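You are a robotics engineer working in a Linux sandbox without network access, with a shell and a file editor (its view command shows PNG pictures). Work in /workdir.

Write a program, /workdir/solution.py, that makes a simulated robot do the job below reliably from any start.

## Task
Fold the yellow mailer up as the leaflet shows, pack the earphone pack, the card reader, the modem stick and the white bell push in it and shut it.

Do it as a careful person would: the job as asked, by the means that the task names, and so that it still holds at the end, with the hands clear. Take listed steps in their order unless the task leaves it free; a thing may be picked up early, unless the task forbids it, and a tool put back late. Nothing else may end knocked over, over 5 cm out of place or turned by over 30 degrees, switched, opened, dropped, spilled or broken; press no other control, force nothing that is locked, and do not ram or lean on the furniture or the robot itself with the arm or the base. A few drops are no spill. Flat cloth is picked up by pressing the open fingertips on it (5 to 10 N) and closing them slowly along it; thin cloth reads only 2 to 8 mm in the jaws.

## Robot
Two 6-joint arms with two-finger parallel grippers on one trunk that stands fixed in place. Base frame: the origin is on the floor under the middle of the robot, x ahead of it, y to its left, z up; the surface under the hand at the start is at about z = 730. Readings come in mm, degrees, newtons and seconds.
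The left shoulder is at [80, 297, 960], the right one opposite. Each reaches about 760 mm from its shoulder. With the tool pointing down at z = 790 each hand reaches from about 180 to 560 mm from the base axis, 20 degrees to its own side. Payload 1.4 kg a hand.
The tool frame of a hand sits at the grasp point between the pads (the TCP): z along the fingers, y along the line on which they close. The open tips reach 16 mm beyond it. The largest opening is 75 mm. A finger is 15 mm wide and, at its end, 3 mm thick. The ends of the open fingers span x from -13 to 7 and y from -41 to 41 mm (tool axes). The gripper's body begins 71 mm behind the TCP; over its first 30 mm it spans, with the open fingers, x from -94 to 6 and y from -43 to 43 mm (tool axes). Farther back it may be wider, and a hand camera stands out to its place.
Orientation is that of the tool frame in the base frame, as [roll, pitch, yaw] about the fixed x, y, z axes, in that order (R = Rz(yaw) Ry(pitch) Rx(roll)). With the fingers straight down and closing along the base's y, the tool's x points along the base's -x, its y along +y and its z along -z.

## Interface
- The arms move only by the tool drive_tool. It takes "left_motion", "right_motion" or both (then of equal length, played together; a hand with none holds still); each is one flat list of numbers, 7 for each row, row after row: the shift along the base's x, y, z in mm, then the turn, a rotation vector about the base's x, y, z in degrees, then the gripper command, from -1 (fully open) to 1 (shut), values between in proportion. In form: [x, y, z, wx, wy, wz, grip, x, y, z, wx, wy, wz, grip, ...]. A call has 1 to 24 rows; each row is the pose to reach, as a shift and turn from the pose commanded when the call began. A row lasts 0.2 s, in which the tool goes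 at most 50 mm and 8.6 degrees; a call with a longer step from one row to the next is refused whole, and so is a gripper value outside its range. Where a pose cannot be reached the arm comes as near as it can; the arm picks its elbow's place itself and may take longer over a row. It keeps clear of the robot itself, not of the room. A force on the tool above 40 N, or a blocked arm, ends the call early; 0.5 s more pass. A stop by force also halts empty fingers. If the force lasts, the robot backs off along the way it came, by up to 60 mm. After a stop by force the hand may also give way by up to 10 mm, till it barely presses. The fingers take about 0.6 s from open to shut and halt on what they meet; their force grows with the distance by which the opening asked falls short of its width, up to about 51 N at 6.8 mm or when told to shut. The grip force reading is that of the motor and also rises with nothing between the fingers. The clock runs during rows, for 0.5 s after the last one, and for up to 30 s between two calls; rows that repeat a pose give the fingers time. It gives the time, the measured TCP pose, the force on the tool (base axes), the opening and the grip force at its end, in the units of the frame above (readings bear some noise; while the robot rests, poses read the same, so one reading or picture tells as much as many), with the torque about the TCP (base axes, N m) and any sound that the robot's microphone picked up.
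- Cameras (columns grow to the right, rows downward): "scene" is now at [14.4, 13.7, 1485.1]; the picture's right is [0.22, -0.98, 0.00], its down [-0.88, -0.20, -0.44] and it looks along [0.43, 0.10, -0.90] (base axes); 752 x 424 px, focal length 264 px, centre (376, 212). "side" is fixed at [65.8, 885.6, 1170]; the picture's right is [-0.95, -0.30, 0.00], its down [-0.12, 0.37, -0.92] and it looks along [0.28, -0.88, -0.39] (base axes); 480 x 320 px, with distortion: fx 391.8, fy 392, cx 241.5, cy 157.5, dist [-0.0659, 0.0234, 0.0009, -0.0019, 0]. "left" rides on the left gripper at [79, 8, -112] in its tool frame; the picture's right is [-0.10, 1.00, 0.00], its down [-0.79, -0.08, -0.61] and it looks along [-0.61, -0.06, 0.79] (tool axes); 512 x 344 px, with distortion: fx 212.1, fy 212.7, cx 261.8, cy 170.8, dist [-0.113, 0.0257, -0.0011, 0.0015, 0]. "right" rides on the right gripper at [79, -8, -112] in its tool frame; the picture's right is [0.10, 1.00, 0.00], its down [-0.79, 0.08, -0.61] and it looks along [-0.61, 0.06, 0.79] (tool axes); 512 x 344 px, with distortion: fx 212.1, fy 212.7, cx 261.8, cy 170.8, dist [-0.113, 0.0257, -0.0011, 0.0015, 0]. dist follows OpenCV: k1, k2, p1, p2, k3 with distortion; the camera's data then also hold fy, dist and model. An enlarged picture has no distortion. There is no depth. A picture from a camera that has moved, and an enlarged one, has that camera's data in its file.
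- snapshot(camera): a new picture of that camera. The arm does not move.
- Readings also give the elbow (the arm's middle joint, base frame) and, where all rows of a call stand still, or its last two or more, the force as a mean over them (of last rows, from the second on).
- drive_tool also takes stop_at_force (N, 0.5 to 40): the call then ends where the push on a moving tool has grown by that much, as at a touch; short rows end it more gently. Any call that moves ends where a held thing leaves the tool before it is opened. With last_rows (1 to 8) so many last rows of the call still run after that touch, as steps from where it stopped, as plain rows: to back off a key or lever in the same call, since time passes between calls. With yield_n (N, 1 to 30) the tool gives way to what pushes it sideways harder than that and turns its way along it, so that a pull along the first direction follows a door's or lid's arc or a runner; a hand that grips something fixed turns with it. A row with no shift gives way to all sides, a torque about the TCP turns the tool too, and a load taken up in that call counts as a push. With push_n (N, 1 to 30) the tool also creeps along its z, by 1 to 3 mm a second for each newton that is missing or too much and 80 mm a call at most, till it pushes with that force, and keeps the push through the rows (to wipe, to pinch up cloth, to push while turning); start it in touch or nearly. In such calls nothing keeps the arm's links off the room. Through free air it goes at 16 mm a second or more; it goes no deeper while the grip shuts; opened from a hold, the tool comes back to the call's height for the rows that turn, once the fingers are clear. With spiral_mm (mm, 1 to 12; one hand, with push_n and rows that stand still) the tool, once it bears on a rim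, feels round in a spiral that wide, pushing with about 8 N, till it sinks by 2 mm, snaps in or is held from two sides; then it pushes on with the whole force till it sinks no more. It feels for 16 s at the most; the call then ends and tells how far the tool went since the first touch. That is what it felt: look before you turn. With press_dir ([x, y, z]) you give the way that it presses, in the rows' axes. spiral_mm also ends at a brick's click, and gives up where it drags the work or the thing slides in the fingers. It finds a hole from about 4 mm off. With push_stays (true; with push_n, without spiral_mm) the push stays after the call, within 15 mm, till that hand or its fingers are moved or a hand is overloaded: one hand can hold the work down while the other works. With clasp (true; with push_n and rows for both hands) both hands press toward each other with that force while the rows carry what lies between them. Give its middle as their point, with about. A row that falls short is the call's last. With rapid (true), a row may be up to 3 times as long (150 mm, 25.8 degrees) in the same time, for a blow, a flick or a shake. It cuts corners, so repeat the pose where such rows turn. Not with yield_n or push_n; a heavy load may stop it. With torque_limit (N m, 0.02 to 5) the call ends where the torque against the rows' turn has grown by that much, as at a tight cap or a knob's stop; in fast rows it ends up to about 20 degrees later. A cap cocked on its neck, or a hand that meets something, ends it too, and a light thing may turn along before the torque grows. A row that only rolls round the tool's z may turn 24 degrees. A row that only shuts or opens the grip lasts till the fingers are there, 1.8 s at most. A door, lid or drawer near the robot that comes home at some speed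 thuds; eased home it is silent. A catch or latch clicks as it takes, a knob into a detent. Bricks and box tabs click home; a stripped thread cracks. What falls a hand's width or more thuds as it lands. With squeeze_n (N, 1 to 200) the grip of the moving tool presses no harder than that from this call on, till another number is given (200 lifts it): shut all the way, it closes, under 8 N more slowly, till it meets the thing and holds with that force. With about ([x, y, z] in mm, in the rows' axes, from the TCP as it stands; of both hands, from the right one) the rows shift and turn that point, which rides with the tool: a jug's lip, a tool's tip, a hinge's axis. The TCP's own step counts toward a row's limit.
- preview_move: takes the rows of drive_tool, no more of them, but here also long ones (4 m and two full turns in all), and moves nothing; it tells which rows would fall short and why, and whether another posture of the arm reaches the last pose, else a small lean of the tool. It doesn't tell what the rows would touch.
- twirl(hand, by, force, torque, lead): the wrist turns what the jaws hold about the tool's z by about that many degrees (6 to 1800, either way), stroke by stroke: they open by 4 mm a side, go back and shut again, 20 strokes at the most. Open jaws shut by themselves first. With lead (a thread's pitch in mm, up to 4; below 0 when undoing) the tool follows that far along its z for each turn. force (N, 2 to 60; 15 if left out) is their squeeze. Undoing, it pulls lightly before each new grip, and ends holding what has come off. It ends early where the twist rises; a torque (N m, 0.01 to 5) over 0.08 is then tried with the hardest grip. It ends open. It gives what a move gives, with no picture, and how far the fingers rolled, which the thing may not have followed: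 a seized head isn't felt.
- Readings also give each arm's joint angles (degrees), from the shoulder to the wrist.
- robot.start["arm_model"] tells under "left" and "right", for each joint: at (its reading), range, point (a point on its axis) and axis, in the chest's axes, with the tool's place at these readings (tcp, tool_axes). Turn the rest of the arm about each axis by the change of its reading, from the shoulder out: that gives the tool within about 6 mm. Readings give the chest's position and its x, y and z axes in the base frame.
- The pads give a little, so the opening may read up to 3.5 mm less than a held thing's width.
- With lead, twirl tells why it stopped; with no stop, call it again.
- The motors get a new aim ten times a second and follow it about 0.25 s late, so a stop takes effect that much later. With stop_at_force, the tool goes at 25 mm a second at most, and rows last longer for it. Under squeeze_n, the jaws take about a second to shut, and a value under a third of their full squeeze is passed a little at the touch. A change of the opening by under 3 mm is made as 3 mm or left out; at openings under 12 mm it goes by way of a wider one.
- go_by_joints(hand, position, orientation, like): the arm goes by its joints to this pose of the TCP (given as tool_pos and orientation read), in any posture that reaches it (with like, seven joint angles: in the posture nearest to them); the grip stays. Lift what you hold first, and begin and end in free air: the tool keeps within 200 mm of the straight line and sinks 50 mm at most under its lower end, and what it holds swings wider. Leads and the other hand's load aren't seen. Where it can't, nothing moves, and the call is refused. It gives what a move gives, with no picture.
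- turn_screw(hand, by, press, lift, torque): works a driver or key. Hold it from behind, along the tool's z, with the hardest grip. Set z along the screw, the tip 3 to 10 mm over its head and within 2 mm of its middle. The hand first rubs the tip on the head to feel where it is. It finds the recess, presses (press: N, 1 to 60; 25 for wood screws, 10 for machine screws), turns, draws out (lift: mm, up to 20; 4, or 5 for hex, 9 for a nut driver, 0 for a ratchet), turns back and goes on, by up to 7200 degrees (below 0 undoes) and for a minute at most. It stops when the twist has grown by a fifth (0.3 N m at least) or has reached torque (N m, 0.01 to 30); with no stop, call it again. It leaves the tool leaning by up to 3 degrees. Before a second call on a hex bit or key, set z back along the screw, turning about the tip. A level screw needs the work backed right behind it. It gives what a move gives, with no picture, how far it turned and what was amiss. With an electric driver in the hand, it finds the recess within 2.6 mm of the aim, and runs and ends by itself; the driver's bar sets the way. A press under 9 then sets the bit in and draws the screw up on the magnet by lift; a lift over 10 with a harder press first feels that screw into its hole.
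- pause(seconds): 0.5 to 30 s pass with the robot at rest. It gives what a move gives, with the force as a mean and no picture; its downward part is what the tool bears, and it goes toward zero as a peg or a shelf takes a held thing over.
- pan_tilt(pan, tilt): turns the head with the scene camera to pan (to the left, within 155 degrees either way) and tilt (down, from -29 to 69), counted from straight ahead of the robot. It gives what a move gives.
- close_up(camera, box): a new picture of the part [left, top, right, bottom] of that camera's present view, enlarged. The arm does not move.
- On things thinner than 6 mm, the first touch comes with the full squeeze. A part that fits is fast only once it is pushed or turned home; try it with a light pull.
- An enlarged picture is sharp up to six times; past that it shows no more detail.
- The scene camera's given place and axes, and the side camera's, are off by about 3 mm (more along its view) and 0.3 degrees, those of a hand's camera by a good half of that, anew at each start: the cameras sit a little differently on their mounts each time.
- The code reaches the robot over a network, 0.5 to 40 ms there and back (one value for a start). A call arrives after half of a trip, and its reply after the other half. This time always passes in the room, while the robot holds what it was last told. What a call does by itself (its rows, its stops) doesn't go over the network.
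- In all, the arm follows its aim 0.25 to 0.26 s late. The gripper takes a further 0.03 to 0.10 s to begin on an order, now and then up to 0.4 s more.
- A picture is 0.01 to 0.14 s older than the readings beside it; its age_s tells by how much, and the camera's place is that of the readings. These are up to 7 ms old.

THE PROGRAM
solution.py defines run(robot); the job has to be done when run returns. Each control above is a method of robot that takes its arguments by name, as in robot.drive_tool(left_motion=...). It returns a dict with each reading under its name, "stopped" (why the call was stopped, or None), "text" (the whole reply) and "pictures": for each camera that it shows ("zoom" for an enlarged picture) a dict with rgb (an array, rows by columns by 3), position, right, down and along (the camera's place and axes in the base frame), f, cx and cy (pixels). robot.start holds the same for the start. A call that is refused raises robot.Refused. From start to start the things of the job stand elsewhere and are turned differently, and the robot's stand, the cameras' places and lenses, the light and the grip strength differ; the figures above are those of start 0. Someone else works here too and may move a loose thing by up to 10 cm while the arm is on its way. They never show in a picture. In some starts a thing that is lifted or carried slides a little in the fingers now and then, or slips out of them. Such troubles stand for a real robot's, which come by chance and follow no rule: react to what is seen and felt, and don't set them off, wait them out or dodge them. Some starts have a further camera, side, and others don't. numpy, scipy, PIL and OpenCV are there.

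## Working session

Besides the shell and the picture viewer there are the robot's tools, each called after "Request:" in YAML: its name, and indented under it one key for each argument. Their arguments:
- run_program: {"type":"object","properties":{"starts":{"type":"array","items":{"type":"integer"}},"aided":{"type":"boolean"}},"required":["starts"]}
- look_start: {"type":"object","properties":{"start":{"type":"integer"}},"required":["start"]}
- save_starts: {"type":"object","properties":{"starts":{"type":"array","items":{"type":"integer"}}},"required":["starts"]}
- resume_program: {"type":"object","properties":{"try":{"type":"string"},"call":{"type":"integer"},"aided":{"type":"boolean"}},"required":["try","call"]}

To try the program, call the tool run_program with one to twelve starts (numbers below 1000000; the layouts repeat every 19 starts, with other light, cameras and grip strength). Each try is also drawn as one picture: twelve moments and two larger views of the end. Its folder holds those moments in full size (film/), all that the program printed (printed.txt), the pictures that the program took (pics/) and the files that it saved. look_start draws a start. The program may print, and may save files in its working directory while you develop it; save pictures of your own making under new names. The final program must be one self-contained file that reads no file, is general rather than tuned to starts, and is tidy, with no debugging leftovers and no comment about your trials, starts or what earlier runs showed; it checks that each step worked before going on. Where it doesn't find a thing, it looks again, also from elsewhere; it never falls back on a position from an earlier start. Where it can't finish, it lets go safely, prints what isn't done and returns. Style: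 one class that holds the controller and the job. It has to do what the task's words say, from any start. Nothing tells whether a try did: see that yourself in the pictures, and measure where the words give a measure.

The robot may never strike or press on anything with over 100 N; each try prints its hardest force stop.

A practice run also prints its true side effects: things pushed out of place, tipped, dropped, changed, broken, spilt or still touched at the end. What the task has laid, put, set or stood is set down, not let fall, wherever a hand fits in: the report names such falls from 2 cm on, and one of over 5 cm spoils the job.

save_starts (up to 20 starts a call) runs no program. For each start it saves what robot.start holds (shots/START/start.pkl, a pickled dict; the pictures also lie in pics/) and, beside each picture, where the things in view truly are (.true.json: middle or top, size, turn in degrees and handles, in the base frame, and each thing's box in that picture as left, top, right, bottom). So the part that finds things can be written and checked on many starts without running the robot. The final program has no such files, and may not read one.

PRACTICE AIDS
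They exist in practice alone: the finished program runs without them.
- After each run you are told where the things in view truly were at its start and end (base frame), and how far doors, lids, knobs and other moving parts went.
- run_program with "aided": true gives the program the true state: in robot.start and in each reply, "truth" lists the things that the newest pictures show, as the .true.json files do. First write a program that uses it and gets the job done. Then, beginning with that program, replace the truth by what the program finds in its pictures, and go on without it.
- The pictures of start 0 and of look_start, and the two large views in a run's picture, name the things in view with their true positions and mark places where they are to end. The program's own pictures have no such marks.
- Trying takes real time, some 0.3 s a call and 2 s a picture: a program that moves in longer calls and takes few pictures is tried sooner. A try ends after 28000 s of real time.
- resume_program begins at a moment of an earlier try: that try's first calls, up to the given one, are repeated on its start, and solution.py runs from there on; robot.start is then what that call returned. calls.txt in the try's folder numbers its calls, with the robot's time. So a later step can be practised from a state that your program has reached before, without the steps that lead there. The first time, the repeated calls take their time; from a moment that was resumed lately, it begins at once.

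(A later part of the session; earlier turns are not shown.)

```bash
cd /workdir && cat src/2_vision.py src/3_hands.py
```

```text
    # ------------------------------------------------------------------ seeing

    @staticmethod
    def with_colours(picture):
        picture = {key: np.array(value) if isinstance(value, list) else value for key, value in picture.items()}
        smooth = cv2.GaussianBlur(picture['rgb'].astype(np.float32), (0, 0), 0.7)
        yellow = (smooth[..., 0] + smooth[..., 1]) / 2 - smooth[..., 2]
        return {**picture, 'smooth': smooth, 'yellow': yellow, 'chroma': yellow / (smooth.mean(2) + 12), 'value': smooth.max(2)}

    def snapshot(self, camera):
        return self.with_colours(self.call('snapshot', camera=camera)['pictures'][camera])

    def trued(self, camera):
        """A picture with its camera where it has been found to be."""
        picture = self.snapshot(camera)
        if camera not in HANDS:
            return displaced(picture, self.scene_error, picture['position'])
        error = arm_errors(camera, self.read_joints(camera), camera=True) @ self.arm[camera]
        return displaced(picture, error, self.read_tool(camera)[0])

    def enlarged(self, points):
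        """A close picture from the head of the part of the table that holds these points."""
        pixels = project(self.scene, points)
        size = np.array(self.scene['rgb'].shape[1::-1])
        half = size * min(0.5, np.max(np.ptp(pixels, axis=0) / 2 / size))
        middle = np.clip((pixels.min(0) + pixels.max(0)) / 2, half, size - half)
        box = np.r_[middle - half, middle + half].round().astype(int).tolist()
        picture = self.with_colours(self.call('close_up', camera='scene', box=box)['pictures']['zoom'])
        return displaced(picture, self.scene_error, picture['position'])

    @staticmethod
    def from_above(picture, layer, xs, ys, height):
        grid = np.stack([*np.meshgrid(xs, ys, indexing='ij'), np.full((len(xs), len(ys)), TABLE + height)], -1)
        return sample(picture[layer], project(picture, grid))

    def find_blank(self, picture):
        """The flat blank's rough pose, by matching its shape with what is yellow."""
        cell, half = 5.0, 66
        xs, ys = np.arange(-250, 1000, cell), np.arange(-700, 700, cell)
        chroma, value = (np.nan_to_num(self.from_above(picture, layer, xs, ys, CARD)) for layer in ('chroma', 'value'))
        seen = np.where((chroma > 0.42) & (value > 90), 1, np.where(value > 70, -1, -0.2)).astype(np.float32)
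        found = []
        for yaw in range(-90, 91, 3):
            shape = np.zeros((2 * half + 1,) * 2, np.uint8)
            for panel in PANELS.values():
                corners = panel.outline @ rz(yaw)[:2, :2].T / cell + half
                cv2.fillPoly(shape, [(corners[:, ::-1] * 16).astype(np.int32)], 1, shift=4)
            template = 2 * shape.astype(np.float32) - cv2.dilate(shape, np.ones((9, 9), np.uint8))
            _, score, _, (column, row) = cv2.minMaxLoc(cv2.matchTemplate(seen, template, cv2.TM_CCORR))
            found.append((score / shape.sum(), xs[row + half], ys[column + half], yaw))
        score, *pose = max(found)
        return np.array(pose) if score > 0.5 else None

    @staticmethod
    def yellow_edges(picture, pixels, normals, reach):
        """How far along each normal the yellow ends, and whether it does."""
        steps = np.arange(-reach - 3, reach + 3.01, 0.5)
        lines = pixels[:, None] + steps[None, :, None] * normals[:, None]
        yellow, chroma, value = (sample(picture[layer], lines) for layer in ('yellow', 'chroma', 'value'))
        slope, steps = np.nan_to_num(yellow[:, 5:-7] - yellow[:, 7:-5]), steps[6:-6]
        border = (chroma[:, :-12] > 0.42) & (chroma[:, 12:] < 0.25) & (value[:, 12:] > 0.35 * value[:, :-12])
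        score = np.where(border, slope, 0) * np.exp(-0.5 * (steps / (reach + 1)) ** 2)
        best, rows = score.argmax(1), np.arange(len(pixels))
        found = (score[rows, best] > 8) & (best > 0) & (best < len(steps) - 1)
        best = np.clip(best, 1, len(steps) - 2)
        before, peak, after = (slope[rows, best + k] for k in (-1, 0, 1))
        fine = np.clip((before - after) / 2 / np.minimum(before - 2 * peak + after, -1e-6), -1, 1)
        return steps[best] + fine / 2, found

    def fit_flat(self, picture, model, spread, reaches):
        """Fit the flat blank's edge. model(x) gives the camera and the pose; returns x, its information, the points met."""
        edge = blank_rim(5)
        points, outward = np.c_[edge[:, :2], np.full(len(edge), CARD)], np.c_[edge[:, 2:], np.zeros(len(edge))]

        def pixels(x, shift=0):
            camera, pose = model(x)
            return project(camera, (points + shift) @ rz(pose[2]).T + [pose[0], pose[1], TABLE])

        x, prior = np.zeros(len(spread)), np.diag(np.array(spread, float) ** -2)
        for reach in reaches:
            at = pixels(x)
            normals = (pixels(x, np.cross([0, 0, 1], outward)) - at)[:, ::-1] * [1, -1]
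            normals *= (np.sign(np.sum((pixels(x, outward) - at) * normals, 1)) / np.linalg.norm(normals, axis=1))[:, None]
            gaps, found = self.yellow_edges(picture, at, normals, reach)
            jacobian = np.stack([np.sum((pixels(x + 0.05 * e) - at) * normals, 1) / 0.05 for e in np.eye(len(x))], 1)[found]
            gaps, step = gaps[found], np.zeros(len(x))
            for _ in range(6):
                weights = 1 / (1 + ((gaps - jacobian @ step) / (0.2 * reach + 0.2)) ** 2) / (0.25 * reach + 0.5) ** 2
                information = jacobian.T @ (jacobian * weights[:, None]) + prior
                step = np.linalg.solve(information, jacobian.T @ (weights * gaps) - prior @ x)
            x = x + step
        return x, information, int(np.sum(np.abs(gaps - jacobian @ step) < 1))

    def survey(self):
        """Find the flat blank and make it the mark that the head camera is trued by."""
        for pan, tilt in ((0, 62), (15, 55), (-15, 55)):
            self.call('pan_tilt', pan=pan, tilt=tilt)
            self.scene, self.scene_error = self.snapshot('scene'), np.zeros(6)
            rough = self.find_blank(self.scene)
            if rough is None:
                continue
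            edge = blank_rim(20)
            picture = self.enlarged(np.c_[edge[:, :2] + 30 * edge[:, 2:], np.zeros(len(edge))] @ rz(rough[2]).T
                                    + [rough[0], rough[1], TABLE])
            x, _, met = self.fit_flat(picture, lambda x: (displaced(picture, x[3:], picture['position']), rough + x[:3]),
                                      [30, 30, 10, 3, 3, 4, 0.4, 0.4, 0.4], (16, 10, 6, 4, 2, 2))
            if met > 120:
                self.pose, self.scene_error = rough + x[:3], x[3:]
                return
        raise Unfinished('the mailer was not found')

    def calibrate(self):
        """Learn from the hand cameras' views of the flat blank where the hands really are."""
        views = [((330, 50, 60), (-90, 0, 35)), ((400, 90, 60), (0, 10, 30)), ((440, 70, 90), (-70, 10, 20)),
                 ((350, 60, 70), (-30, -10, 0)), ((300, 230, 70), (-50, 0, 10)), ((380, 200, 70), (-15, 45, 30)),
                 ((470, 220, 80), (-100, -10, 25)), ((290, 210, 90), (-5, 12, 0))]
        seen = {hand: [] for hand in HANDS}
        middle = np.array([0, self.pose[1] / 2, 0])
        for index in range(len(views)):
            self.move({hand: self.aim(hand, *views[(index + 4 * (hand == RIGHT)) % len(views)], FULL, pose=middle)
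                       for hand in HANDS}, speed=2, wait=1)
            for hand in HANDS:
                picture, joints, place = self.snapshot(hand), self.read_joints(hand), self.read_tool(hand)[0]
                errors = arm_errors(hand, joints, camera=True)
                guess = errors @ self.arm[hand]
                x, information, met = self.fit_flat(picture, lambda x: (displaced(picture, guess + x, place), self.pose),
                                                    [15] * 3 + [5] * 3, (30, 20, 12, 8, 5, 3, 2, 2))
                self.note('view', hand, index, guess + x, x, met)
                if met > 50:
                    noise = 0.3 * np.linalg.inv(information) + np.diag([1.0] * 3 + [0.25] * 3) ** 2
                    seen[hand].append((errors, guess + x, np.linalg.inv(noise)))
                    self.arm[hand] = self.fit_arm(seen[hand])
        for hand in HANDS:
            if len(seen[hand]) < 4:
                raise Unfinished(f'the {hand} hand camera does not show the mailer')

    @staticmethod
    def fit_arm(views):
        weights = np.ones(len(views))
        for _ in range(5):
            normal = sum(k * a.T @ w @ a for k, (a, y, w) in zip(weights, views)) + np.diag(ARM_PRIOR ** -2.0)
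            fit = np.linalg.solve(normal, sum(k * a.T @ w @ y for k, (a, y, w) in zip(weights, views)))
            weights = [1 / (1 + (y - a @ fit) @ w @ (y - a @ fit) / 30) for a, y, w in views]
        return fit

    @staticmethod
    def with_kinds(picture):
        """Sort the pixels by what they show of the mailer."""
        red, green, _ = np.moveaxis(picture['smooth'], 2, 0)
        face = (picture['chroma'] > 0.6) & (green > 0.55 * red)
        step = cv2.morphologyEx(np.log(picture['value'] + 20), cv2.MORPH_GRADIENT, np.ones((3, 3))) > 0.13
        dull = (picture['chroma'] > -0.03) | (picture['value'] < 45)
        near = cv2.dilate(face.astype(np.uint8), np.ones((9, 9))) > 0
        kinds = np.select([face & step, face, dull & near], [STEP, FACE, CUT], BARE).astype(np.uint8)
        cv2.fillPoly(kinds, [project(picture, OWN_BODY).astype(np.int32)], HIDDEN)
        return {**picture, 'kinds': kinds}

    def fit_mailer(self, picture):
        """The pose and fold angles that explain the picture best, and the part of the mailer that is not seen there.

        What is hidden stays as expected.
        """
        expected = {**dict(zip(('x', 'y', 'yaw'), self.pose)), **self.angles}

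        def cost(state):
            surprise = sum(np.log1p(((state[name] - angle) / 6) ** 2) for name, angle in self.angles.items())
            return misfit(picture, (state['x'], state['y'], state['yaw']), state) + 15 * surprise

        def jump(state, changes):
            return min([state] + [state | change for change in changes], key=cost)

        def descend(state, ways, steps):
            least = cost(state)
            for step, way, sign in itertools.product(steps, ways, (1, -1)):
                while True:
                    tried = state | {name: state[name] + sign * step * part for name, part in way.items()}
                    if tried['lid'] > 93 or (value := cost(tried)) >= least:
                        break
                    state, least = tried, value
            return state

        def loose(state):
            folded = [hand for hand in HANDS if state[f'{hand} outer'] > 30]
            sprung = [f'{hand} {part}' for hand in folded for part in ('outer', 'inner') if state[f'{hand} outer'] < 80]
            ears = [f'{hand} {wall} ear' for hand in HANDS for wall in ('front', 'back') if hand not in folded]
            walls = ['back', 'front', 'lid'][:2 + (state['back'] > 50)]
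            return walls + sprung + ears if sprung + ears else ['lid', 'flap', 'left wing', 'right wing']

        shifts = [{'x': 1}, {'y': 1}, {'yaw': 0.5}]
        guesses = [[{}] + side_states(hand)[::6] * int(30 < expected[f'{hand} outer'] < 80) for hand in HANDS]
        state = min((descend(expected | left | right, shifts, (24, 12, 6)) for left, right in itertools.product(*guesses)), key=cost)
        for steps in ((24, 12, 6, 3), (4, 2), (2, 1, 0.5)):
            state = descend(state, shifts, steps)
            for hand in HANDS:
                if expected[f'{hand} top']:
                    state = jump(state, side_states(hand))
            for name in loose(state):
                if not name.endswith(('outer', 'inner')):
                    state = jump(state, [{name: angle} for angle in range(0, 94 if name == 'lid' else 106, 3)])
            if 'flap' in loose(state):
                state = jump(state, [{'lid': lid, 'flap': flap} for lid in range(0, 91, 6) for flap in range(-40, 91, 10)])
                trades = [{'lid': 1, 'flap': 2}, {'lid': 1, 'flap': -2}, {'x': 1, 'lid': 0.5}]
            else:
                trades = [{'back': 1, 'lid': -1.4}, {'x': 1, 'front': -1, 'back': 0.3}]
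            state = descend(state, shifts + [{name: 1} for name in loose(state)] + trades, steps[-3:])
        pose = np.array([state.pop(name) for name in ('x', 'y', 'yaw')])
        return pose, state, np.mean(picture['kinds'][drawing(picture, pose, state) == FACE] == BARE)

    def look(self):
        """See how the mailer lies and how far each of its flaps is folded."""
        for margin in (55, 160, 55):
            corners = np.vstack([PANELS[name].outline @ turn[:, :2].T + shift
                                 for name, (turn, shift) in panel_frames(self.pose, self.angles).items()])
            picture = self.enlarged(np.vstack([corners + margin * (X + Y), corners - margin * (X + Y)]))
            pose, self.angles, doubt = self.fit_mailer(self.with_kinds(picture))
            moved, self.pose = np.linalg.norm(pose - self.pose), pose
            self.note('look', picture, doubt)
            if moved < 50 and doubt < 0.25:
                return
    # ------------------------------------------------------------------ ways of handling card

    @staticmethod
    def raised(aim, height):
        return aim._replace(point=aim.point + height * Z, force=np.zeros(3))

    @staticmethod
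    def backed_off(aim, distance):
        return aim._replace(point=aim.point - distance * aim.rotation[:, 2], force=np.zeros(3))

    @staticmethod
    def above(aim, distance):
        """Backed off along the fingers, but no nearer to the robot's own body."""
        way = np.maximum(-distance * aim.rotation[:, 2], [0, -np.inf, 0])
        return aim._replace(point=aim.point + way, force=np.zeros(3))

    def standing_on(self, aim):
        """The aim raised so that the lowest corner of the fingertips, not their middle, comes to its height."""
        return self.raised(aim, 6.5 * abs(aim.rotation[2, 0]) + (aim.opening / 2 + 3) * abs(aim.rotation[2, 1]))

    def settle(self, *hands, within=3, most=5):
        """Lean harder toward the aims until the fingertips have got there, as seen from above."""
        given = {hand: self.aims[hand].force for hand in hands}
        for _ in range(4):
            misses = {hand: self.miss(hand) * [1, 1, 0] for hand in hands}
            if max(np.linalg.norm(miss) for miss in misses.values()) < within:
                break
            self.move({hand: self.aims[hand]._replace(
                force=np.clip(self.aims[hand].force + 0.25 * miss, given[hand] - most, given[hand] + most))
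                for hand, miss in misses.items()}, speed=0.3)

    def press(self, aims, push):
        """Come down gently and press toward the table."""
        self.move({hand: [self.above(aim, 110), self.above(aim, 30), self.raised(aim, 10)]
                   for hand, aim in aims.items()}, speed=2)
        self.move({hand: self.raised(aim, -2) for hand, aim in aims.items()}, speed=0.2)
        self.move({hand: aim._replace(force=-push * Z) for hand, aim in aims.items()}, speed=0.6)

    def hold(self, hand, x, y, angles, opening=0):
        self.press({hand: self.standing_on(self.aim(hand, (x, y, CARD), angles, opening))}, 19)
        self.st(hand, 'hold')

    def braced(self, hand, path, holding):
        """Paths for both hands: one works, and the other pushes back from where it holds the mailer."""
        return {hand: path, OTHER[hand]: [holding._replace(force=holding.force - 0.75 * aim.force * [1, 1, 0]) for aim in path]}

    def let_go(self, *hands):
        aims = {hand: self.aims[hand] for hand in hands}
        self.move({hand: [aim._replace(force=aim.force * part) for part in (0.5, 0.2)]
                   + [self.raised(aim, 6), self.above(aim, 30), self.above(aim, 110)] for hand, aim in aims.items()})

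    def shut_on_card(self, hand, aim):
        self.move({hand: aim._replace(opening=0)}, wait=4)
        if self.now[hand + '_opening'] < 1:
            raise Unfinished('the fingers closed beside the card')

    def pinch(self, hand, aim):
        """Come along a wall from its free edge and take it by its faces."""
        aim = aim._replace(opening=36)
        self.move({hand: [self.above(aim, 130), self.backed_off(aim, 55)]}, speed=2)
        self.move({hand: aim})
        self.shut_on_card(hand, aim)

    def unpinch(self, hand):
        aim = self.raised(self.aims[hand], 0)
        self.move({hand: aim}, speed=0.5)
        self.move({hand: aim._replace(opening=30)}, wait=2)
        self.move({hand: [self.backed_off(self.aims[hand], 50), self.above(self.aims[hand], 100)]})

    def crease(self, hand, fold, keys, push, opening=0, finger=0):
        """Fold a flap right over with a fingertip, keep it there until the crease has set, and let it come back.

        keys: rows of the fold's angle, the fingertip's distance from the crease and the hand's three angles.
        """
        keys = np.array(keys, float)

        def aim(angle, lead=(0, 0)):
            radius, *angles = (np.interp(angle, keys[:, 0], column) for column in keys.T[1:])
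            point, along, inward = on_flap(fold, angle, radius)
            return self.aim(hand, point, angles, opening, finger, lead[0] * along + lead[1] * inward)

        first, last = keys[[0, -1], 0]
        self.move({hand: [self.above(aim(first), 110), self.above(aim(first), 40)]}, speed=2)
        self.move({hand: aim(first)})
        lead, wanted, reached = np.array([0, push], float), first + 25, [-180] * 3
        for _ in range(16):
            self.move({hand: aim(wanted, lead)}, speed=0.7)
            out, up = np.array([fold.outward, fold.up]) @ (self.tip(hand, finger) - fold.point)
            radius = np.hypot(out, up)
            angle = (np.degrees(np.arctan2(up, out) + CARD / 2 / radius) + 90) % 360 - 90
            if angle > last - 3 or angle < reached[-3] + 4:
                break
            reached.append(angle)
            miss = np.array([np.interp(wanted, keys[:, 0], keys[:, 1]) - radius, radius * np.radians(wanted - angle)])
            lead, wanted = np.clip(lead + 0.12 * miss, [-3, 0], [3, 2 * push + 2]), min(angle + 20, last + 2)
        self.st(hand, 'creased %.0f r%.0f %s' % (angle, radius, lead), finger)
        self.call('pause', seconds=6)
        self.move({hand: [aim(back) for back in np.linspace(angle, angle / 2 - 8, 6)]}, speed=0.8)
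        self.move({hand: self.backed_off(self.aims[hand], 100)}, speed=1.5)

    def park(self, *hands):
        self.move({hand: self.parked(hand) for hand in hands}, speed=2)
        for hand in self.adrift.intersection(hands):
            self.rest_exactly(hand)

    def clear_hands(self):
        """Let go of the mailer wherever the hands are, and take them away."""
        for hand in sorted(HANDS, key=lambda hand: -self.true_tool(hand)[0][2]):
            aim = self.aims[hand]
            if self.now[hand + '_opening'] > 1:
                aim = aim._replace(opening=max(aim.opening, self.now[hand + '_opening'] + 6, 24))
            for path in ([self.raised(aim, 2)] * 3 + [self.above(aim, 45)], self.raised(self.above(aim, 70), 60)):
                with contextlib.suppress(Unfinished):
                    self.move({hand: path}, squeeze_n=200)
        self.park(*HANDS)

    def until(self, done, step, what, tries=3):
        """Do a step, and do it again if the camera does not show that it has worked."""
        for _ in range(tries):
            if done():
                return
            try:
                step()
                self.park(*HANDS)
            except Unfinished as trouble:
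                print(f'{what}: {trouble}')
                self.clear_hands()
            self.look()
        if not done():
            raise Unfinished(f'{what} did not work')
```

```bash
cd /workdir && cat src/4_walls.py
```

```text
    # ------------------------------------------------------------------ the front and back walls and their ears

    def slide(self, pose):
        """Carry the flat blank over the table, with a fingertip in the notch at each side of its waist."""
        start = self.pose

        def spot(hand, part):
            x, y, yaw = start + part * (pose - start)
            return (rz(yaw) @ [135, 126 * SIDE[hand], 0] + [x, y, 1]) * [1, SIDE[hand], 1]

        def aim(hand, part, drag=0):
            way = unit(spot(hand, part + 0.1) - spot(hand, part))
            yaw = max(SIDE[hand] * (start + part * (pose - start))[2] - 105, -112)
            tilt = 12 * unit(spot(hand, 1) - spot(hand, 0))[0]
            return self.aim(hand, spot(hand, part) + 2 * drag * way, (yaw, tilt, 5), force=drag * way - 4 * Z, pose=np.zeros(3))

        self.press({hand: aim(hand, 0) for hand in HANDS}, 4)
        self.st(LEFT, 'landed'); self.st(RIGHT, 'landed')
        self.adrift.update(HANDS)
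        self.move({hand: [aim(hand, part, 5) for part in np.linspace(0, 1, 5)] for hand in HANDS}, speed=0.16, push_n=2)
        self.pose = pose
        self.st(LEFT, 'slid'); self.st(RIGHT, 'slid')
        self.settle(*HANDS, within=14)
        self.st(LEFT, 'settled'); self.st(RIGHT, 'settled')
        self.let_go(*HANDS)

    def lay_out_pose(self):
        """The nearest pose in which a hand gets at the blank's front edge. Where the table is short, it lies aslant."""
        def nearest(yaw):
            return 232 + 134 * cos(yaw) - 7 * sin(abs(yaw))

        def depth(yaw):
            return 297 * cos(yaw) + 72 * sin(abs(yaw))

        x, y, yaw = self.pose
        self.room = max(self.room, x + depth(yaw))
        if nearest(yaw) - 10 < x < 435 + abs(yaw) and abs(y) < 85:
            return self.pose
        yaw = np.copysign(next((a for a in np.arange(abs(yaw), 50) if nearest(a) + depth(a) <= self.room), 50), yaw)
        return np.array([np.clip(x, nearest(yaw), 410 + abs(yaw)), np.clip(y, -60, 60), yaw])

    def swing_pose(self):
        return np.clip(self.room - 290, 300, WORK_POSE[0]), 0, 0

    def lay_out(self):
        self.until(lambda: self.lay_out_pose() is self.pose, lambda: self.slide(self.lay_out_pose()), 'laying out the blank', 6)

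    def pry_front(self, hand, push):
        """Lift the front edge by the grip of a pad on it, so far that the back crease keeps it off the table."""
        def aim(angle, out=0, push=0, lift=0):
            point, along, inward = on_flap(base_fold(80), angle, 185.8 + out)
            return self.aim(hand, point, (-90, -4 - 0.7 * angle, 0), 65, -1, lift * inward - push * along)

        def caught():
            return np.linalg.norm(self.tip(hand, -1) - base_fold(80).point) > 170

        holding = self.aims[OTHER[hand]]
        self.move({hand: [self.raised(aim(0, -10), 100), self.raised(aim(0, 8), 12)]}, speed=2)
        self.move({hand: [aim(0, 8), aim(0, 8, 0, -3)]}, speed=0.3)
        self.st(hand, 'table', -1)
        self.move(self.braced(hand, [aim(0, 0, 6, -4)], holding), speed=0.3)
        for down in (8, 12, 16, 20):
            self.move(self.braced(hand, [aim(0, 0, 6, -down)], holding), speed=0.3)
            self.st(hand, 'down %d' % down, -1)
            if self.tip(hand, -1)[2] < 0.3:
                break
        self.move(self.braced(hand, [aim(0, 0, push, -down)], holding), speed=0.35, wait=1)
        self.st(hand, 'pushed %d' % push, -1)
        for path, speed in (([aim(0, 0, push, -2), aim(1, 0, push), aim(5, 0, push, 1), aim(12, 0, push, 1.5)], 0.17),
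                            ([aim(angle, 0, push, 1.5) for angle in (20, 27, 34)], 0.2)):
            self.move(self.braced(hand, path, holding), speed=speed)
            self.st(hand, 'lift', -1)
            if not caught():
                self.move(self.braced(hand, [self.raised(self.aims[hand], 30)], holding))
                raise Unfinished('the edge slipped off the finger')
        self.move(self.braced(hand, [aim(26, 0, 0.8 * push), aim(18, 0, 0.5 * push), aim(13, 0, 1), aim(11, 14)], holding),
                  speed=0.5)
        self.st(hand, 'off', -1)

    def on_front(self, hand, base, wall, push=0, y=45, pose=None):
        """A pinch on the front wall, with the base swung up about the back crease and the wall at this angle to the table."""
        hinge = on_flap(base_fold(y), base, 123, -CARD / 2)[0]
        point = on_flap(Fold(hinge, -X, Z), wall, 35, -CARD / 2)[0]
        return self.aim(hand, point, (-90, wall - 90, 20), force=-push * Z, pose=pose)

    def lift_front(self, hand, push):
        """Get a finger under the front edge, take the front wall by its faces and stand it up."""
        def hook(angle, tilt, depth, opening, push=0, out=0):
            point, along, inward = on_flap(base_fold(76), angle, 185.8 + out)
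            aim = self.aim(hand, point, (-90, -tilt, 20), opening, -1, push * (cos(tilt) * X + sin(tilt) * Z))
            return self.backed_off(aim, -depth)._replace(force=aim.force)

        self.hold(OTHER[hand], 108, 25, (-90, 12, 35))
        if self.angles['back'] < 7:
            self.pry_front(hand, push)
        else:
            self.move({hand: [self.raised(hook(12, 20, 16, 45), 90), self.raised(hook(12, 20, 16, 45, out=14), 40)]}, speed=2)
        self.move({hand: [hook(12, 20, 16, 45, out=14), hook(5.5, 20, 16, 45, out=14), hook(5.5, 20, 16, 45),
                          hook(6.5, 20, 16, 45, 2.5)]}, speed=0.6)
        self.st(hand, 'hook', -1)
        self.move({hand: [hook(13, 32, 20, 36, 3), hook(20, 44, 25, 28, 3), hook(27, 54, 29, 20, 2.5)]}, speed=0.6)
        self.st(hand, 'shelf', -1)
        self.shut_on_card(hand, self.on_front(hand, 26, 34, -2, 66))
        self.st(hand, 'pinched')
        self.angles.update(front=50, back=10)
        self.move({hand: [self.on_front(hand, base, wall, push, 66)
                          for base, wall, push in ((23, 52, 0), (16, 70, 2), (8, 84, 3), (0, 92, 4))]}, speed=0.7)
        self.st(hand, 'stood')
        self.let_go(OTHER[hand])
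        self.park(OTHER[hand])

    def carry(self, hand, pose, y):
        """Take the mailer to another pose by the pinch on its front wall, which is lifted just off the table."""
        start, self.pose = self.pose, np.array(pose, float)
        lift = np.clip(self.tip(hand)[2] - 30, 4, 14)
        self.move({hand: [self.raised(self.on_front(hand, 0, 90, 0, y, start + part * (self.pose - start)), lift)
                          for part in np.linspace(0, 1, 5)]}, speed=0.7)
        self.settle(hand)
        self.move({hand: self.raised(self.aims[hand], -9)._replace(force=self.aims[hand].force)}, speed=0.2)
        self.st(hand, 'carried')

    def start_walls(self, hand, push):
        """Break in the front crease, and the back crease by swinging the base up against the held back wall."""
        if self.angles['front'] < 35:
            self.lift_front(hand, push)
        else:
            self.pinch(hand, self.on_front(hand, 0, max(self.angles['front'], 62), 0, 66))
        self.carry(hand, self.swing_pose(), 66)
        self.hold(OTHER[hand], 108, 25, (-90, 12, 35))
        self.move({hand: [self.on_front(hand, base, 90, 0, 66) for base in (15, 30, 45, 60, 73, 85)]}, wait=8)
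        self.st(hand, 'swung')
        self.angles.update(front=56, back=28)
        self.let_go(OTHER[hand])
        self.park(OTHER[hand])
        self.move({hand: [self.on_front(hand, base, 90, 0, 66) for base in (70, 55, 40, 25, 12)]})
        self.move({hand: self.on_front(hand, 0, 90, 1, 66)}, speed=0.2)
        self.carry(hand, WORK_POSE, 66)
        self.move({hand: [self.on_front(hand, 0, wall, 3, 66) for wall in (100, 110, 110, 110, 90, 62)]})
        self.unpinch(hand)

    def crease_back(self):
        """Push the back wall over by the root of a wing, where the finger is clear of the lid."""
        self.hold(RIGHT, 0, 195, (-90, 0, 35), FULL)
        first = min(self.angles['back'] - 11, 36)
        self.angles['back'] = 78
        self.crease(LEFT, wall_fold(1, 104),
                    [(first, 184, -90, 2, 45), (40, 160, -90, 4, 45), (90, 150, -90, 4, 40), (141, 135, -90, 5, 40)], 1.5, 40, 1)
        self.let_go(RIGHT)

    def crease_front(self):
        self.hold(RIGHT, 14, 62, (-90, -4, 35))
        first = min(self.angles['front'] - 25, 45)
        self.angles['front'] = 80
        self.crease(LEFT, wall_fold(-1, 50), [(first, 56, -90, -12, 20), (60, 50, -90, -12, 20), (142, 48, -90, -7, 20)], 5, 35, -1)
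        self.let_go(RIGHT)

    def fold_ears(self, hand):
        self.hold(OTHER[hand], 0, 195, (-90, 0, 35), FULL)
        for wall, end, height, keys in (
                ('front', -1, 27, [(-25, 48, -90, 0, 50), (20, 52, -90, 0, 50), (60, 52, -90, 0, 45),
                                   (100, 46, -90, 0, 30), (156, 42, -90, 5, 15)]),
                ('back', 1, 40, [(-25, 45, -90, -10, 60), (40, 45, -90, -15, 55), (158, 42, -90, -20, 10)])):
            name = f'{hand} {wall} ear'
            if self.angles[name] < 80:
                self.angles[name] = 90
                self.crease(hand, ear_fold(end, self.angles[wall], height), keys, 1.5)
        self.let_go(OTHER[hand])

    def raise_walls(self):
        def start():
            if self.angles['front'] < 35:
                self.lay_out()
            self.mark('slid')
            self.start_walls(LEFT if self.pose[2] < 0 else RIGHT, next(pushes))

        pushes = itertools.cycle((12, 14, 11))
        self.until(lambda: self.angles['front'] > 35 and self.angles['back'] > 17, start, 'starting the walls', 7)
        self.mark('started')
        self.until(lambda: self.angles['back'] > 65, self.crease_back, 'creasing the back wall')
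        self.until(lambda: self.angles['front'] > 70, self.crease_front, 'creasing the front wall')

    def turn_in_ears(self):
        for hand in HANDS:
            self.until(lambda: min(self.angles[f'{hand} {wall} ear'] for wall in ('front', 'back')) >= 80,
                       lambda: self.fold_ears(hand), f'folding the {hand} ears')
```

```bash
cd /workdir && cat src/5_sides.py src/7_shut.py src/8_run.py dev/h.py dev/s1.py
```

```text
    # ------------------------------------------------------------------ the double side walls

    def under_side(self, hand, angle, radius, opening=0, tilt=58):
        """The upper finger behind the whole side flap, which stands at this angle."""
        part = np.clip((angle - 20) / 60, 0, 1)
        point = on_flap(SIDE_FOLD, angle, radius, 3)[0] + (8 + 7 * part) * X
        return self.aim(hand, point, (0, tilt, 28 + 7 * part), opening, -1)

    def rolling(self, hand, turn, inward=0):
        """One finger on the outer wall and one on the inner wall, which is rolled over by this angle."""
        top = min(turn, 90)
        upper = on_flap(Fold(np.array([15, 98.2 - 6.8 * sin(top), 64.8 + 6.8 * cos(top)]), Z, -Y), turn,
                        np.interp(turn, [45, 180], [42, 52]))[0]
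        _, out, up = np.array([15, 100, min(48, upper[2])]) - upper
        force = (0, -3.5 * max(cos(turn), 0) - inward, -3 * sin(turn) - 2 * (turn > 100))
        return self.aim(hand, upper, (0, np.degrees(np.arctan2(-up, out)), 35), np.hypot(out, up), -1, force)

    def on_side(self, hand, opening=0, push=0, height=20):
        """The jaws astride the double wall. At a height of 11 the palm bears on its top."""
        return self.aim(hand, (23, 95.5, height), (0, 0, 42), opening, force=-push * Z)

    def check_clamp(self, hand):
        if not 6 < self.now[hand + '_opening'] < 14:
            raise Unfinished(f'the {hand} side wall is not between the jaws')

    def lift_side(self, hand, lifting):
        """While the other hand lifts the mailer, slip a finger under the side flap, and stand the flap up."""
        holder = OTHER[hand]
        self.move({holder: [lifting(0), lifting(0.5), lifting(1)]}, speed=0.6)
        self.st(holder, 'lifted')
        beside = self.under_side(hand, 8, 155)
        self.move({hand: [self.raised(beside, 100), beside]}, speed=1.5)
        self.move({hand: self.under_side(hand, 11, 117)})
        self.move({hand: [self.under_side(hand, 15, 116), self.under_side(hand, 20, 114)],
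                   holder: [lifting(0.5), lifting(0.12)]}, speed=0.6)
        self.move({holder: [lifting(0), lifting(0)._replace(force=-10 * Z)]}, speed=0.2)
        self.st(holder, 'down')
        self.pose = self.pose - self.miss(holder) * [1, 1, 0]
        path = [self.under_side(hand, *key) for key in ((40, 112, 10), (60, 110, 35, 60), (80, 111, 60, 64), (92, 112, 70, 64))]
        return path + [self.rolling(hand, turn) for turn in (30, 42, 54)]

    def start_side(self, hand, lifting):
        """Stand a side's outer wall up and begin to roll the rest over. Returns how far it is rolled."""
        outer, top, inner = (self.angles[f'{hand} {part}'] for part in ('outer', 'top', 'inner'))
        if outer < 30:
            turn, path = 54, self.lift_side(hand, lifting)
        else:
            turn = np.clip(top + inner + 15, 54, 125)
            behind = self.aim(hand, on_flap(SIDE_FOLD, outer - 12, 48)[0] + 15 * X, (0, 60, 35), 70, 1)
            self.move({hand: [self.raised(self.backed_off(behind, 70), 70), self.backed_off(behind, 60)]}, speed=2)
            path = [behind, self.rolling(hand, 45, 5), self.rolling(hand, turn - 15, 5), self.rolling(hand, turn, 1)]
        self.angles.update({f'{hand} outer': 51, f'{hand} top': 40, f'{hand} inner': 60})
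        for leg in (path[:3], path[3:]):
            self.move(self.braced(hand, leg, lifting(0)._replace(force=-12 * Z)), speed=0.65)
            self.st(hand, 'miss %.0f' % np.linalg.norm(self.miss(hand)), -1)
            if np.linalg.norm(self.miss(hand)) > 25:
                raise Unfinished(f'the {hand} side has caught on something')
        self.st(hand, 'b%d' % turn, -1)
        return turn

    def first_side(self, hand):
        """Roll one side over its ears and keep it clamped, so that it holds the front and back walls upright."""
        helper = OTHER[hand]
        self.pinch(helper, self.on_front(helper, 0, self.angles['front']))
        turn = self.start_side(hand, lambda part: self.raised(self.on_front(helper, 20 * part, 89 + 10 * part), 10 * part))
        self.unpinch(helper)
        behind, upright = (self.aim(helper, on_flap(wall_fold(1, 104), angle, 130)[0], (-90, 4, 40), 40, 1) for angle in (56, 97))
        over = behind._replace(point=self.aims[helper].point + [0, 110 * SIDE[helper], 90])
        self.move({helper: [over, self.backed_off(behind, 110)]}, speed=2)
        self.move({helper: [behind, self.raised(between(behind, upright, 0.5), 8), upright]}, speed=0.8)
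        self.st(helper, 'back', 1)
        self.move({hand: [self.rolling(hand, turn) for turn in np.linspace(turn, 170, 10)]}, speed=0.4)
        self.st(hand, 'b170', 1)
        self.move({hand: self.on_side(hand, push=5)}, wait=6, squeeze_n=14)
        away = between(behind, upright, 0.6)
        self.move({helper: [away, self.backed_off(away, 110), over]}, speed=1.5)
        self.st(hand, 'clamped')
        self.check_clamp(hand)
        self.pinch(helper, self.on_front(helper, 0, 83, 0, 66))
        self.move({helper: self.on_front(helper, 0, 92, 8, 66)}, speed=0.4, wait=3)
        self.move({hand: self.on_side(hand)}, wait=6, squeeze_n=200)
        self.st(hand, 'squeezed')
        self.unpinch(helper)

    def second_side(self, hand):
        """Roll the other side over while the first one serves as the handle."""
        holder = OTHER[hand]
        self.pose = self.pose - self.miss(holder) * [0.3, 1, 0]
        x, _, height = self.tip(holder)
        turn = self.start_side(hand, lambda part: self.aim(holder, (x, 95.5, height + 22 * part), (0, 4 * part, 42)))
        self.move(self.braced(hand, [self.rolling(hand, turn) for turn in np.linspace(turn, 180, 11)],
                              self.aims[holder]._replace(force=-12 * Z)), speed=0.5)
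        self.st(hand, 'b180', -1)
        self.move({hand: self.aim(hand, (15, 95, 13), (0, 0, 35), force=-4 * Z)}, wait=5)
        self.st(hand, 'squeezed')
        self.check_clamp(hand)

    def seat(self, hand, clicks):
        """Press on the wall's top with the palm and ease the inner wall over the slots, until its tabs have clicked.

        Shut all the way, the jaws would take the tabs past the slots.
        """
        for opening, push in ((9.3, 12), (10.3, 14), (8.3, 16), (9.3, 18)):
            if self.clicks > clicks:
                break
            self.move({hand: [self.on_side(hand, 0, 0, 22), self.on_side(hand, 16.5, 0, 18)]}, wait=3)
            self.move({hand: self.on_side(hand, 16.5, push - 4, 11)}, speed=0.3, wait=1)
            for key in ((opening + 3.1, push - 4), (opening, push - 4), (opening, push), (opening - 3.1, push)):
                self.move({hand: self.on_side(hand, *key, 11)}, wait=4)
            self.st(hand, 'seat %d' % push)
        self.move({hand: self.on_side(hand, 0, 6, 11)}, speed=0.4)
        self.move({hand: self.on_side(hand, 13, 4, 11)}, wait=4)
        self.move({hand: self.on_side(hand, 13, 11, 11)}, speed=0.3, wait=1)
        self.move({hand: self.on_side(hand, 0, 6, 11)}, wait=4)
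        self.st(hand, 'home')

    def side_stands(self, hand):
        return self.angles[f'{hand} outer'] > 80 and self.angles[f'{hand} top'] + self.angles[f'{hand} inner'] > 160

    def roll_sides(self):
        first = max(HANDS, key=lambda hand: (self.side_stands(hand), self.angles[f'{hand} outer'] < 30))
        clicks, latched = self.clicks, self.side_stands(first)
        if latched:
            self.pinch(first, self.on_side(first))
        else:
            self.first_side(first)
        clicks, latched = self.clicks, latched or self.clicks > clicks
        self.mark('first')
        self.second_side(OTHER[first])
        self.seat(OTHER[first], clicks)
        self.mark('second')
        self.seat(first, self.clicks - latched)
        self.angles.update({f'{hand} {part}': 90 for hand in HANDS for part in ('outer', 'top', 'inner')}, front=90, back=90)
        self.move({hand: self.on_side(hand, 0, 0, 15) for hand in HANDS}, speed=0.5)
        self.move({hand: self.on_side(hand, 30, 0, 15) for hand in HANDS}, wait=3)
        self.move({hand: self.aim(hand, (0, 95, 110), (0, 0, 30), 30) for hand in HANDS})

    def place_box(self, pose):
        """Carry the box to a pose unless it stands near enough."""
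        def move_box():
            hand = LEFT if self.pose[1] > 0 else RIGHT
            self.pinch(hand, self.on_front(hand, 0, self.angles['front'], 0, 22))
            self.carry(hand, pose, 22)
            self.unpinch(hand)

        self.until(lambda: np.all(np.abs(self.pose - pose) < (16, 30, 7)), move_box, 'placing the box')

    def raise_sides(self):
        def step():
            self.place_box(WORK_POSE)
            self.roll_sides()

        self.until(lambda: all(map(self.side_stands, HANDS)), step, 'rolling the side walls', 4)

    # ------------------------------------------------------------------ the lid

    def hold_box(self, hand):
        holding = self.aim(hand, (-61.5, 45, 39), (-90, 0, 42))
        self.pinch(hand, holding)
        self.move({hand: holding._replace(force=-12 * Z)}, speed=0.5)

    def fold_wing(self, hand):
        self.hold_box(OTHER[hand])
        self.angles[f'{hand} wing'] = 96
        self.crease(hand, wing_fold(self.angles['lid'], 55),
                    [(-25, 42, -90, 0, 60), (60, 42, -90, 0, 60), (120, 42, -60, 0, 60), (170, 42, -35, 0, 65)], 4)
        self.unpinch(OTHER[hand])

    def fold_flap(self):
        """Bend the tuck flap over in a pinch as far as the wrist goes, and on from there with the upper finger."""
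        def pinched(angle, push):
            return self.aim(LEFT, on_flap(fold, angle, 35, -CARD / 2)[0], (-90, -lid - angle, 35), force=(push / 6, 0, -push))

        def pushed(angle, opening, push):
            tilt = np.interp(angle, [100, 130], [-82, -65])
            return self.aim(LEFT, on_flap(fold, angle, 36)[0], (-90, tilt, 35), opening, 1, (push / 8, 0, -push))

        lid, flap = self.angles['lid'], self.angles['flap']
        fold = flap_fold(lid, 22)
        self.hold_box(RIGHT)
        self.pinch(LEFT, pinched(flap, 0))
        self.angles['flap'] = 68
        self.move({LEFT: [pinched(angle, 4 + angle / 20) for angle in np.linspace(flap, 82 - lid, 4)]}, speed=0.6)
        self.st(LEFT, 'bent')
        for key in [(90, 0, 9), (100, 13, 8), (112, 20, 7.5)] + [(120, 26, push) for push in np.arange(7, 13, 0.6)]:
            self.move({LEFT: pushed(*key)}, speed=0.5, wait=2)
            self.st(LEFT, 'over %.1f' % key[2], 1)
            if self.tip(LEFT, 1)[2] < 170.5:
                break
        self.call('pause', seconds=5)
        if self.tip(LEFT, 1)[2] > 150:
            path = [pushed(angle, 34, push) for angle, push in ((115, 6), (95, 3), (75, 0), (55, 0))]
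        else:
            path = [self.aim(LEFT, (-35, 45, height), (-90, -65, 35), 26) for height in (self.tip(LEFT)[2], 190)]
        self.move({LEFT: path}, speed=0.6)
        self.move({LEFT: [self.backed_off(self.aims[LEFT], 45), self.aim(LEFT, (-20, 120, 240), (-90, 0, 40), FULL)]})
        self.unpinch(RIGHT)

    def astride(self, lid, flap, down, force=(0, 0, 0), play=0):
        """The jaws over the flap's crease: one fingertip on the flap, the other this far down the lid."""
        far, near = on_flap(lid_fold(45), lid, 119 - down)[0], on_flap(flap_fold(lid, 45), flap, 42)[0]
        ahead, _, up = far - near
        middle = (near + far) / 2 + 5.6 * np.cross(unit(far - near), Y)
        return self.aim(LEFT, middle, (-90, np.degrees(np.arctan2(-up, ahead)), 60), np.hypot(ahead, up) + play, force=force)

    def on_lid(self, lid, tilt, lean, opening, push):
        aim = self.standing_on(self.aim(LEFT, on_flap(lid_fold(45), lid, 87)[0], (-90, tilt, lean)))
        return aim._replace(opening=opening, shift=opening / 2, force=-push * Z)

    def tuck(self):
        """Squeeze the flap under, bring the lid down until the flap is behind the front wall, and press the lid home."""
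        lid, flap = self.angles['lid'], self.angles['flap']
        aim = self.astride(lid, flap, 25, play=20)
        self.move({LEFT: self.raised(self.backed_off(aim, 70), 40)}, speed=2)
        self.move({LEFT: [self.backed_off(aim, 30), aim]})
        self.angles.update(lid=90, flap=90)
        for key in ((lid, flap + 5, 25, (0, 0, -3)), (lid + 3, 95, 28, (-0.5, 0, -5)), (lid + 6, 115, 32, (-1.4, 0, -5)),
                    (25, 115, 32, (0, 0, -5)), (42, 115, 32, (1, 0, -4.5)), (56, 116, 32, (1, 0, -4)), (67, 116, 32, (1, 0, -4))):
            if key[0] >= lid:
                self.move({LEFT: self.astride(*key)}, speed=0.5, wait=2)
                self.st(LEFT, 'roll%d' % key[0])
        self.st(LEFT, 'tucked')
        for key in ((74, -18, 52, 54, 3.5), (82, 0, 45, 58, 5), (90, 10, 40, 58, 8), (90, 10, 40, 58, 14)):
            self.move({LEFT: self.on_lid(*key)}, speed=0.4, wait=2)
        self.st(LEFT, 'shut', 1)
        self.let_go(LEFT)

    def shut(self):
        self.place_box(SHUTTING_POSE)
        for hand in HANDS:
            self.until(lambda: self.angles[f'{hand} wing'] > 87, lambda: self.fold_wing(hand), f'folding the {hand} wing')
        self.mark('wings')
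        self.until(lambda: self.angles['flap'] > 58, self.fold_flap, 'folding the tuck flap')
        self.mark('flap')
        self.until(lambda: self.angles['lid'] > 84, self.tuck, 'tucking in the lid')

    # ------------------------------------------------------------------ the job

    def prepare(self):
        self.adrift.update(HANDS)
        self.park(*HANDS)
        self.survey()
        self.calibrate()
        self.park(*HANDS)

    def steps(self):
        return [('finding the mailer', self.prepare), ('making room', self.clear_table),
                ('the front and back walls', self.raise_walls), ('the ears', self.turn_in_ears),
                ('the side walls', self.raise_sides), ('packing', self.pack), ('shutting the lid', self.shut)]

    def run(self):
        steps = self.steps()
        try:
            while steps:
                steps[0][1]()
                del steps[0]
        except Unfinished as trouble:
            with contextlib.suppress(Unfinished):
                self.clear_hands()
            print(f'Stopped: {trouble}. Not done: {", ".join(name for name, _ in steps)}.')
        else:
            print('The mailer is folded, packed and shut.')


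def run(robot):
    MailerJob(robot).run()

# ======================= dev harness =======================
ab=lambda k:''.join(w[0] for w in k.split()[:-1])+k.split()[-1][:2]
import os,pickle,builtins,time,traceback,base64
np.set_printoptions(precision=1,suppress=True,linewidth=200)
RESUME=None
class Dev(MailerJob):
    KEEP=('pose','angles','scene_error','arm','aims','ordered','joints','slack')
    MORE=('off','A','adrift','clicks','room','laid_in','TT')
    def __init__(s,robot):
        s.out=open('out.txt','w');s.pics={};s.TT={};s.n=0;s.log=[];s.marks={};s.T=robot.start.get('truth');s.t0=time.time()
        super().__init__(robot)
        if RESUME:
            d=pickle.loads(base64.b64decode(RESUME));s.n=d.pop('n');d['aims']={h:Aim(*a) for h,a in d['aims'].items()};d['things']={h:Sighting(*a) for h,a in d.get('things',{}).items()};s.__dict__.update(d)
            s.scene=s.with_colours({**d['scene'],'rgb':np.zeros((424,752,3),np.uint8)})
    def p(s,*a): builtins.print(s.n,*a,file=s.out,flush=True)
    def keep(s,pic,tag):
        f='p%03d%s'%(s.n,tag);cv2.imwrite(f+'.jpg',pic['rgb'][:,:,::-1],[cv2.IMWRITE_JPEG_QUALITY,98,cv2.IMWRITE_JPEG_SAMPLING_FACTOR,cv2.IMWRITE_JPEG_SAMPLING_FACTOR_444])
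        s.pics[f]={k:v for k,v in pic.items() if np.ndim(v)<2}|{'jpg':open(f+'.jpg','rb').read()};os.remove(f+'.jpg');return f
    def sg(s,n,g):
        if not g:return 'None'
        t=s.TT.get(n);return '%.2f(%d,%d,%d)%s'%(g.score,g.x,g.y,g.yaw,'S'*(g.size!=THINGS[n].size))+('e(%d,%d,%d)'%(g.x-t['centre'][0],g.y-t['centre'][1],(g.yaw-t['yaw']+90)%180-90) if t else '')
    def note(s,*a):
        if a[0]=='look':
            s.log[-1]['pic']=s.keep(a[1],'look');M,A=s.truth()
            e=' '.join('%s=%.0f/%.0f'%(ab(k),s.angles[k],A[k]) for k in sorted(s.fresh) if abs(s.angles[k]-A[k])>5 and not(k[-3:]in('top','ner') and A[k]>78))
            d=s.pose-[*M['centre'][:2],M['yaw']+90] if M else 0
            s.p('look',np.round(d).astype(int),'d%.2f'%a[2] if a[2]>.18 else '',s.tru(),'!!'+e if e else '')
        elif a[0]=='seen':s.p('seen',a[1][0],s.sg(a[1],a[2]),s.sg(a[1],a[3]),np.round(a[4]),a[5])
        elif a[0]=='packed':
            g=s.things[a[1]];c=s.in_box(g)
            if s.boxed(g) and len(s.laid_in)<4 or a[1][0]=='e' and s.boxed(g):s.p('packed',a[1][0],s.sg(a[1],g),np.round([c[:,0].min(),c[:,0].max(),c[:,1].min(),c[:,1].max()]))
        else:s.log.append(dict(n=s.n,kind='note',a=a))
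    def trued(s,c):
        p=super().trued(c);s.log[-1]['pic']=s.keep(p,c);return p
    def plan_view(s,c,around=None):
        s.close=around;r=super().plan_view(c,around);s.close=None;return r
    def enlarged(s,pts):
        p=super().enlarged(pts)
        if getattr(s,'close',0):s.log[-1]['pic']=s.keep(p,'close')
        return p
    def state(s):
        d={k:pickle.loads(pickle.dumps(getattr(s,k))) for k in s.KEEP+getattr(s,'MORE',()) if k!='aims' and hasattr(s,k)}
        d['aims']={h:tuple(a) for h,a in s.aims.items()};d['things']={h:tuple(a) for h,a in s.things.items()};d['n']=s.n
        d['scene']=s.scene and {k:v for k,v in s.scene.items() if np.ndim(v)<2};return d
    def mark(s,name): s.marks[name]=s.state();s.p('==',name,'t=%.0f'%s.now['clock'],s.tru())
    def call(s,control,**a):
        r=super().call(control,**a);s.n+=1
        if r.get('truth'):s.T=r['truth'];s.truth()
        s.log.append(dict(n=s.n,kind=control,camera=a.get('camera'),now={k:v for k,v in s.now.items() if k not in('pictures','text','truth','arm_model')},truth=r.get('truth'),pose=s.pose.copy(),angles=dict(s.angles),scene_error=s.scene_error.copy(),arm=dict(s.arm)))
        bad=[r[k] for k in r if 'out of reach' in k]
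        if r.get('stopped') or bad:
            s.p('STOP',str(r['stopped'])[:85],str(bad)[:130])
        if r.get('heard'):s.p('HEARD',r['heard'])
        return r
    def truth(s):
        A=s.__dict__.setdefault('A',{});M=None;s.fresh=set()
        for t in s.T or []:
            if t['name']=='yellow mailer':M=t
            elif t['name'] in THINGS:s.TT[t['name']]=t
            elif 'now' in t:k=t['name'][14:].replace('wall top','top').replace(' wall','').replace('lid wing','wing').replace('tuck ','');A[k]=t['now'];s.fresh.add(k)
        return M,A
    def tru(s):
        M,A=s.truth()
        o=f"M{[int(c) for c in M['centre']]},{M['yaw']+90:.0f},t{M.get('tilt',0):.0f} " if M else ''
        return o+' '.join(''.join(w[0] for w in k.split()[:-1])+k.split()[-1][:2]+'=%.0f'%v for k,v in sorted(A.items()) if abs(v)>.7 and k in s.fresh and not any(w in k for w in getattr(s,'mute',())))
    def st(s,h,tag='',f=0):
        if getattr(s,'peek',0):s.snapshot(h)
        s.p(tag,h[0],s.tip(h,f),'F',(rz(-s.pose[2])@s.now[h+'_contact_force']*[1,SIDE[h],1]).round().astype(int),'o%.0f'%s.now[h+'_opening'],s.tru())
    def cheat(s):
        s.over((60,0,50),330);M,A=s.truth()
        if not hasattr(s,'off'):s.off=s.pose-[*M['centre'][:2],M['yaw']+90]
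        if M:s.pose=np.array([*M['centre'][:2],M['yaw']+90])+s.off
        s.angles.update(A);s.fresh=set(A);s.p('look',s.pose,s.tru())
    def W(s,pt): return rz(s.pose[2])@np.array(pt,float)+[*s.pose[:2],TABLE]
    def over(s,pt=(30,0,50),w=260): return s.enlarged(s.W(pt)+np.array([[0,w,0],[0,-w,0]]))
    def sidecam(s,pt=(0,0,60),w=200):
        if not hasattr(s,'sc'):s.sc=s.snapshot('side')
        c=project(s.sc,s.W(pt));a=w*s.sc['f']/((s.W(pt)-s.sc['position'])@s.sc['along']);h=np.array([a,a*2/3]);c=np.clip(c,h,[480,320]-h)
        s.call('close_up',camera='side',box=np.r_[c-h,c+h].round().astype(int).tolist())
    def save(s): pickle.dump(dict(log=s.log,marks=s.marks,pics=s.pics),open('log.pkl','wb'))
def run(robot):
    s=Dev(robot);globals()['print']=s.p
    try:
        if getattr(s,'loose',0):
            for h in HANDS:s.take_reading(h);s.rest_exactly(h)
        experiment(s)
    except Unfinished as e: s.p('UNFINISHED',e)
    except Exception: s.p(traceback.format_exc()[-900:])
    s.p('end t=%.0f real=%.0f'%(s.now['clock'],time.time()-s.t0));s.save()
def tipcam(s,h,f,w=22):
    if not hasattr(s,'hc'):s.hc={}
    if h not in s.hc:s.hc[h]=(s.snapshot(h),s.read_tool(h))
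    pic,(p,R)=s.hc[h];c=project(pic,p+R@[0,SIDE[h]*f*s.now[h+'_opening']/2,14])
    s.call('close_up',camera=h,box=np.r_[c-[w*1.5,w],c+[w*1.5,w]].round().astype(int).tolist())

def job(s,first=0,last=9):
    for i,(name,step) in list(enumerate(s.steps()))[first:last+1]:
        step();s.mark('s%d'%i)
def preview(s,h,aims):
    keep=(s.joints[h].copy(),s.slack[h].copy());p,R=s.ordered[h];rows=[]
    for a in aims:
        at,to=s.order(h,a);rows+=[float(v) for v in(*(at-p),*rotvec(to@R.T),1-2*a.opening/FULL)]
    s.joints[h],s.slack[h]=keep
    return s.robot.preview_move(**{h+'_motion':rows})['text']
def experiment(s):
    job(s)
```

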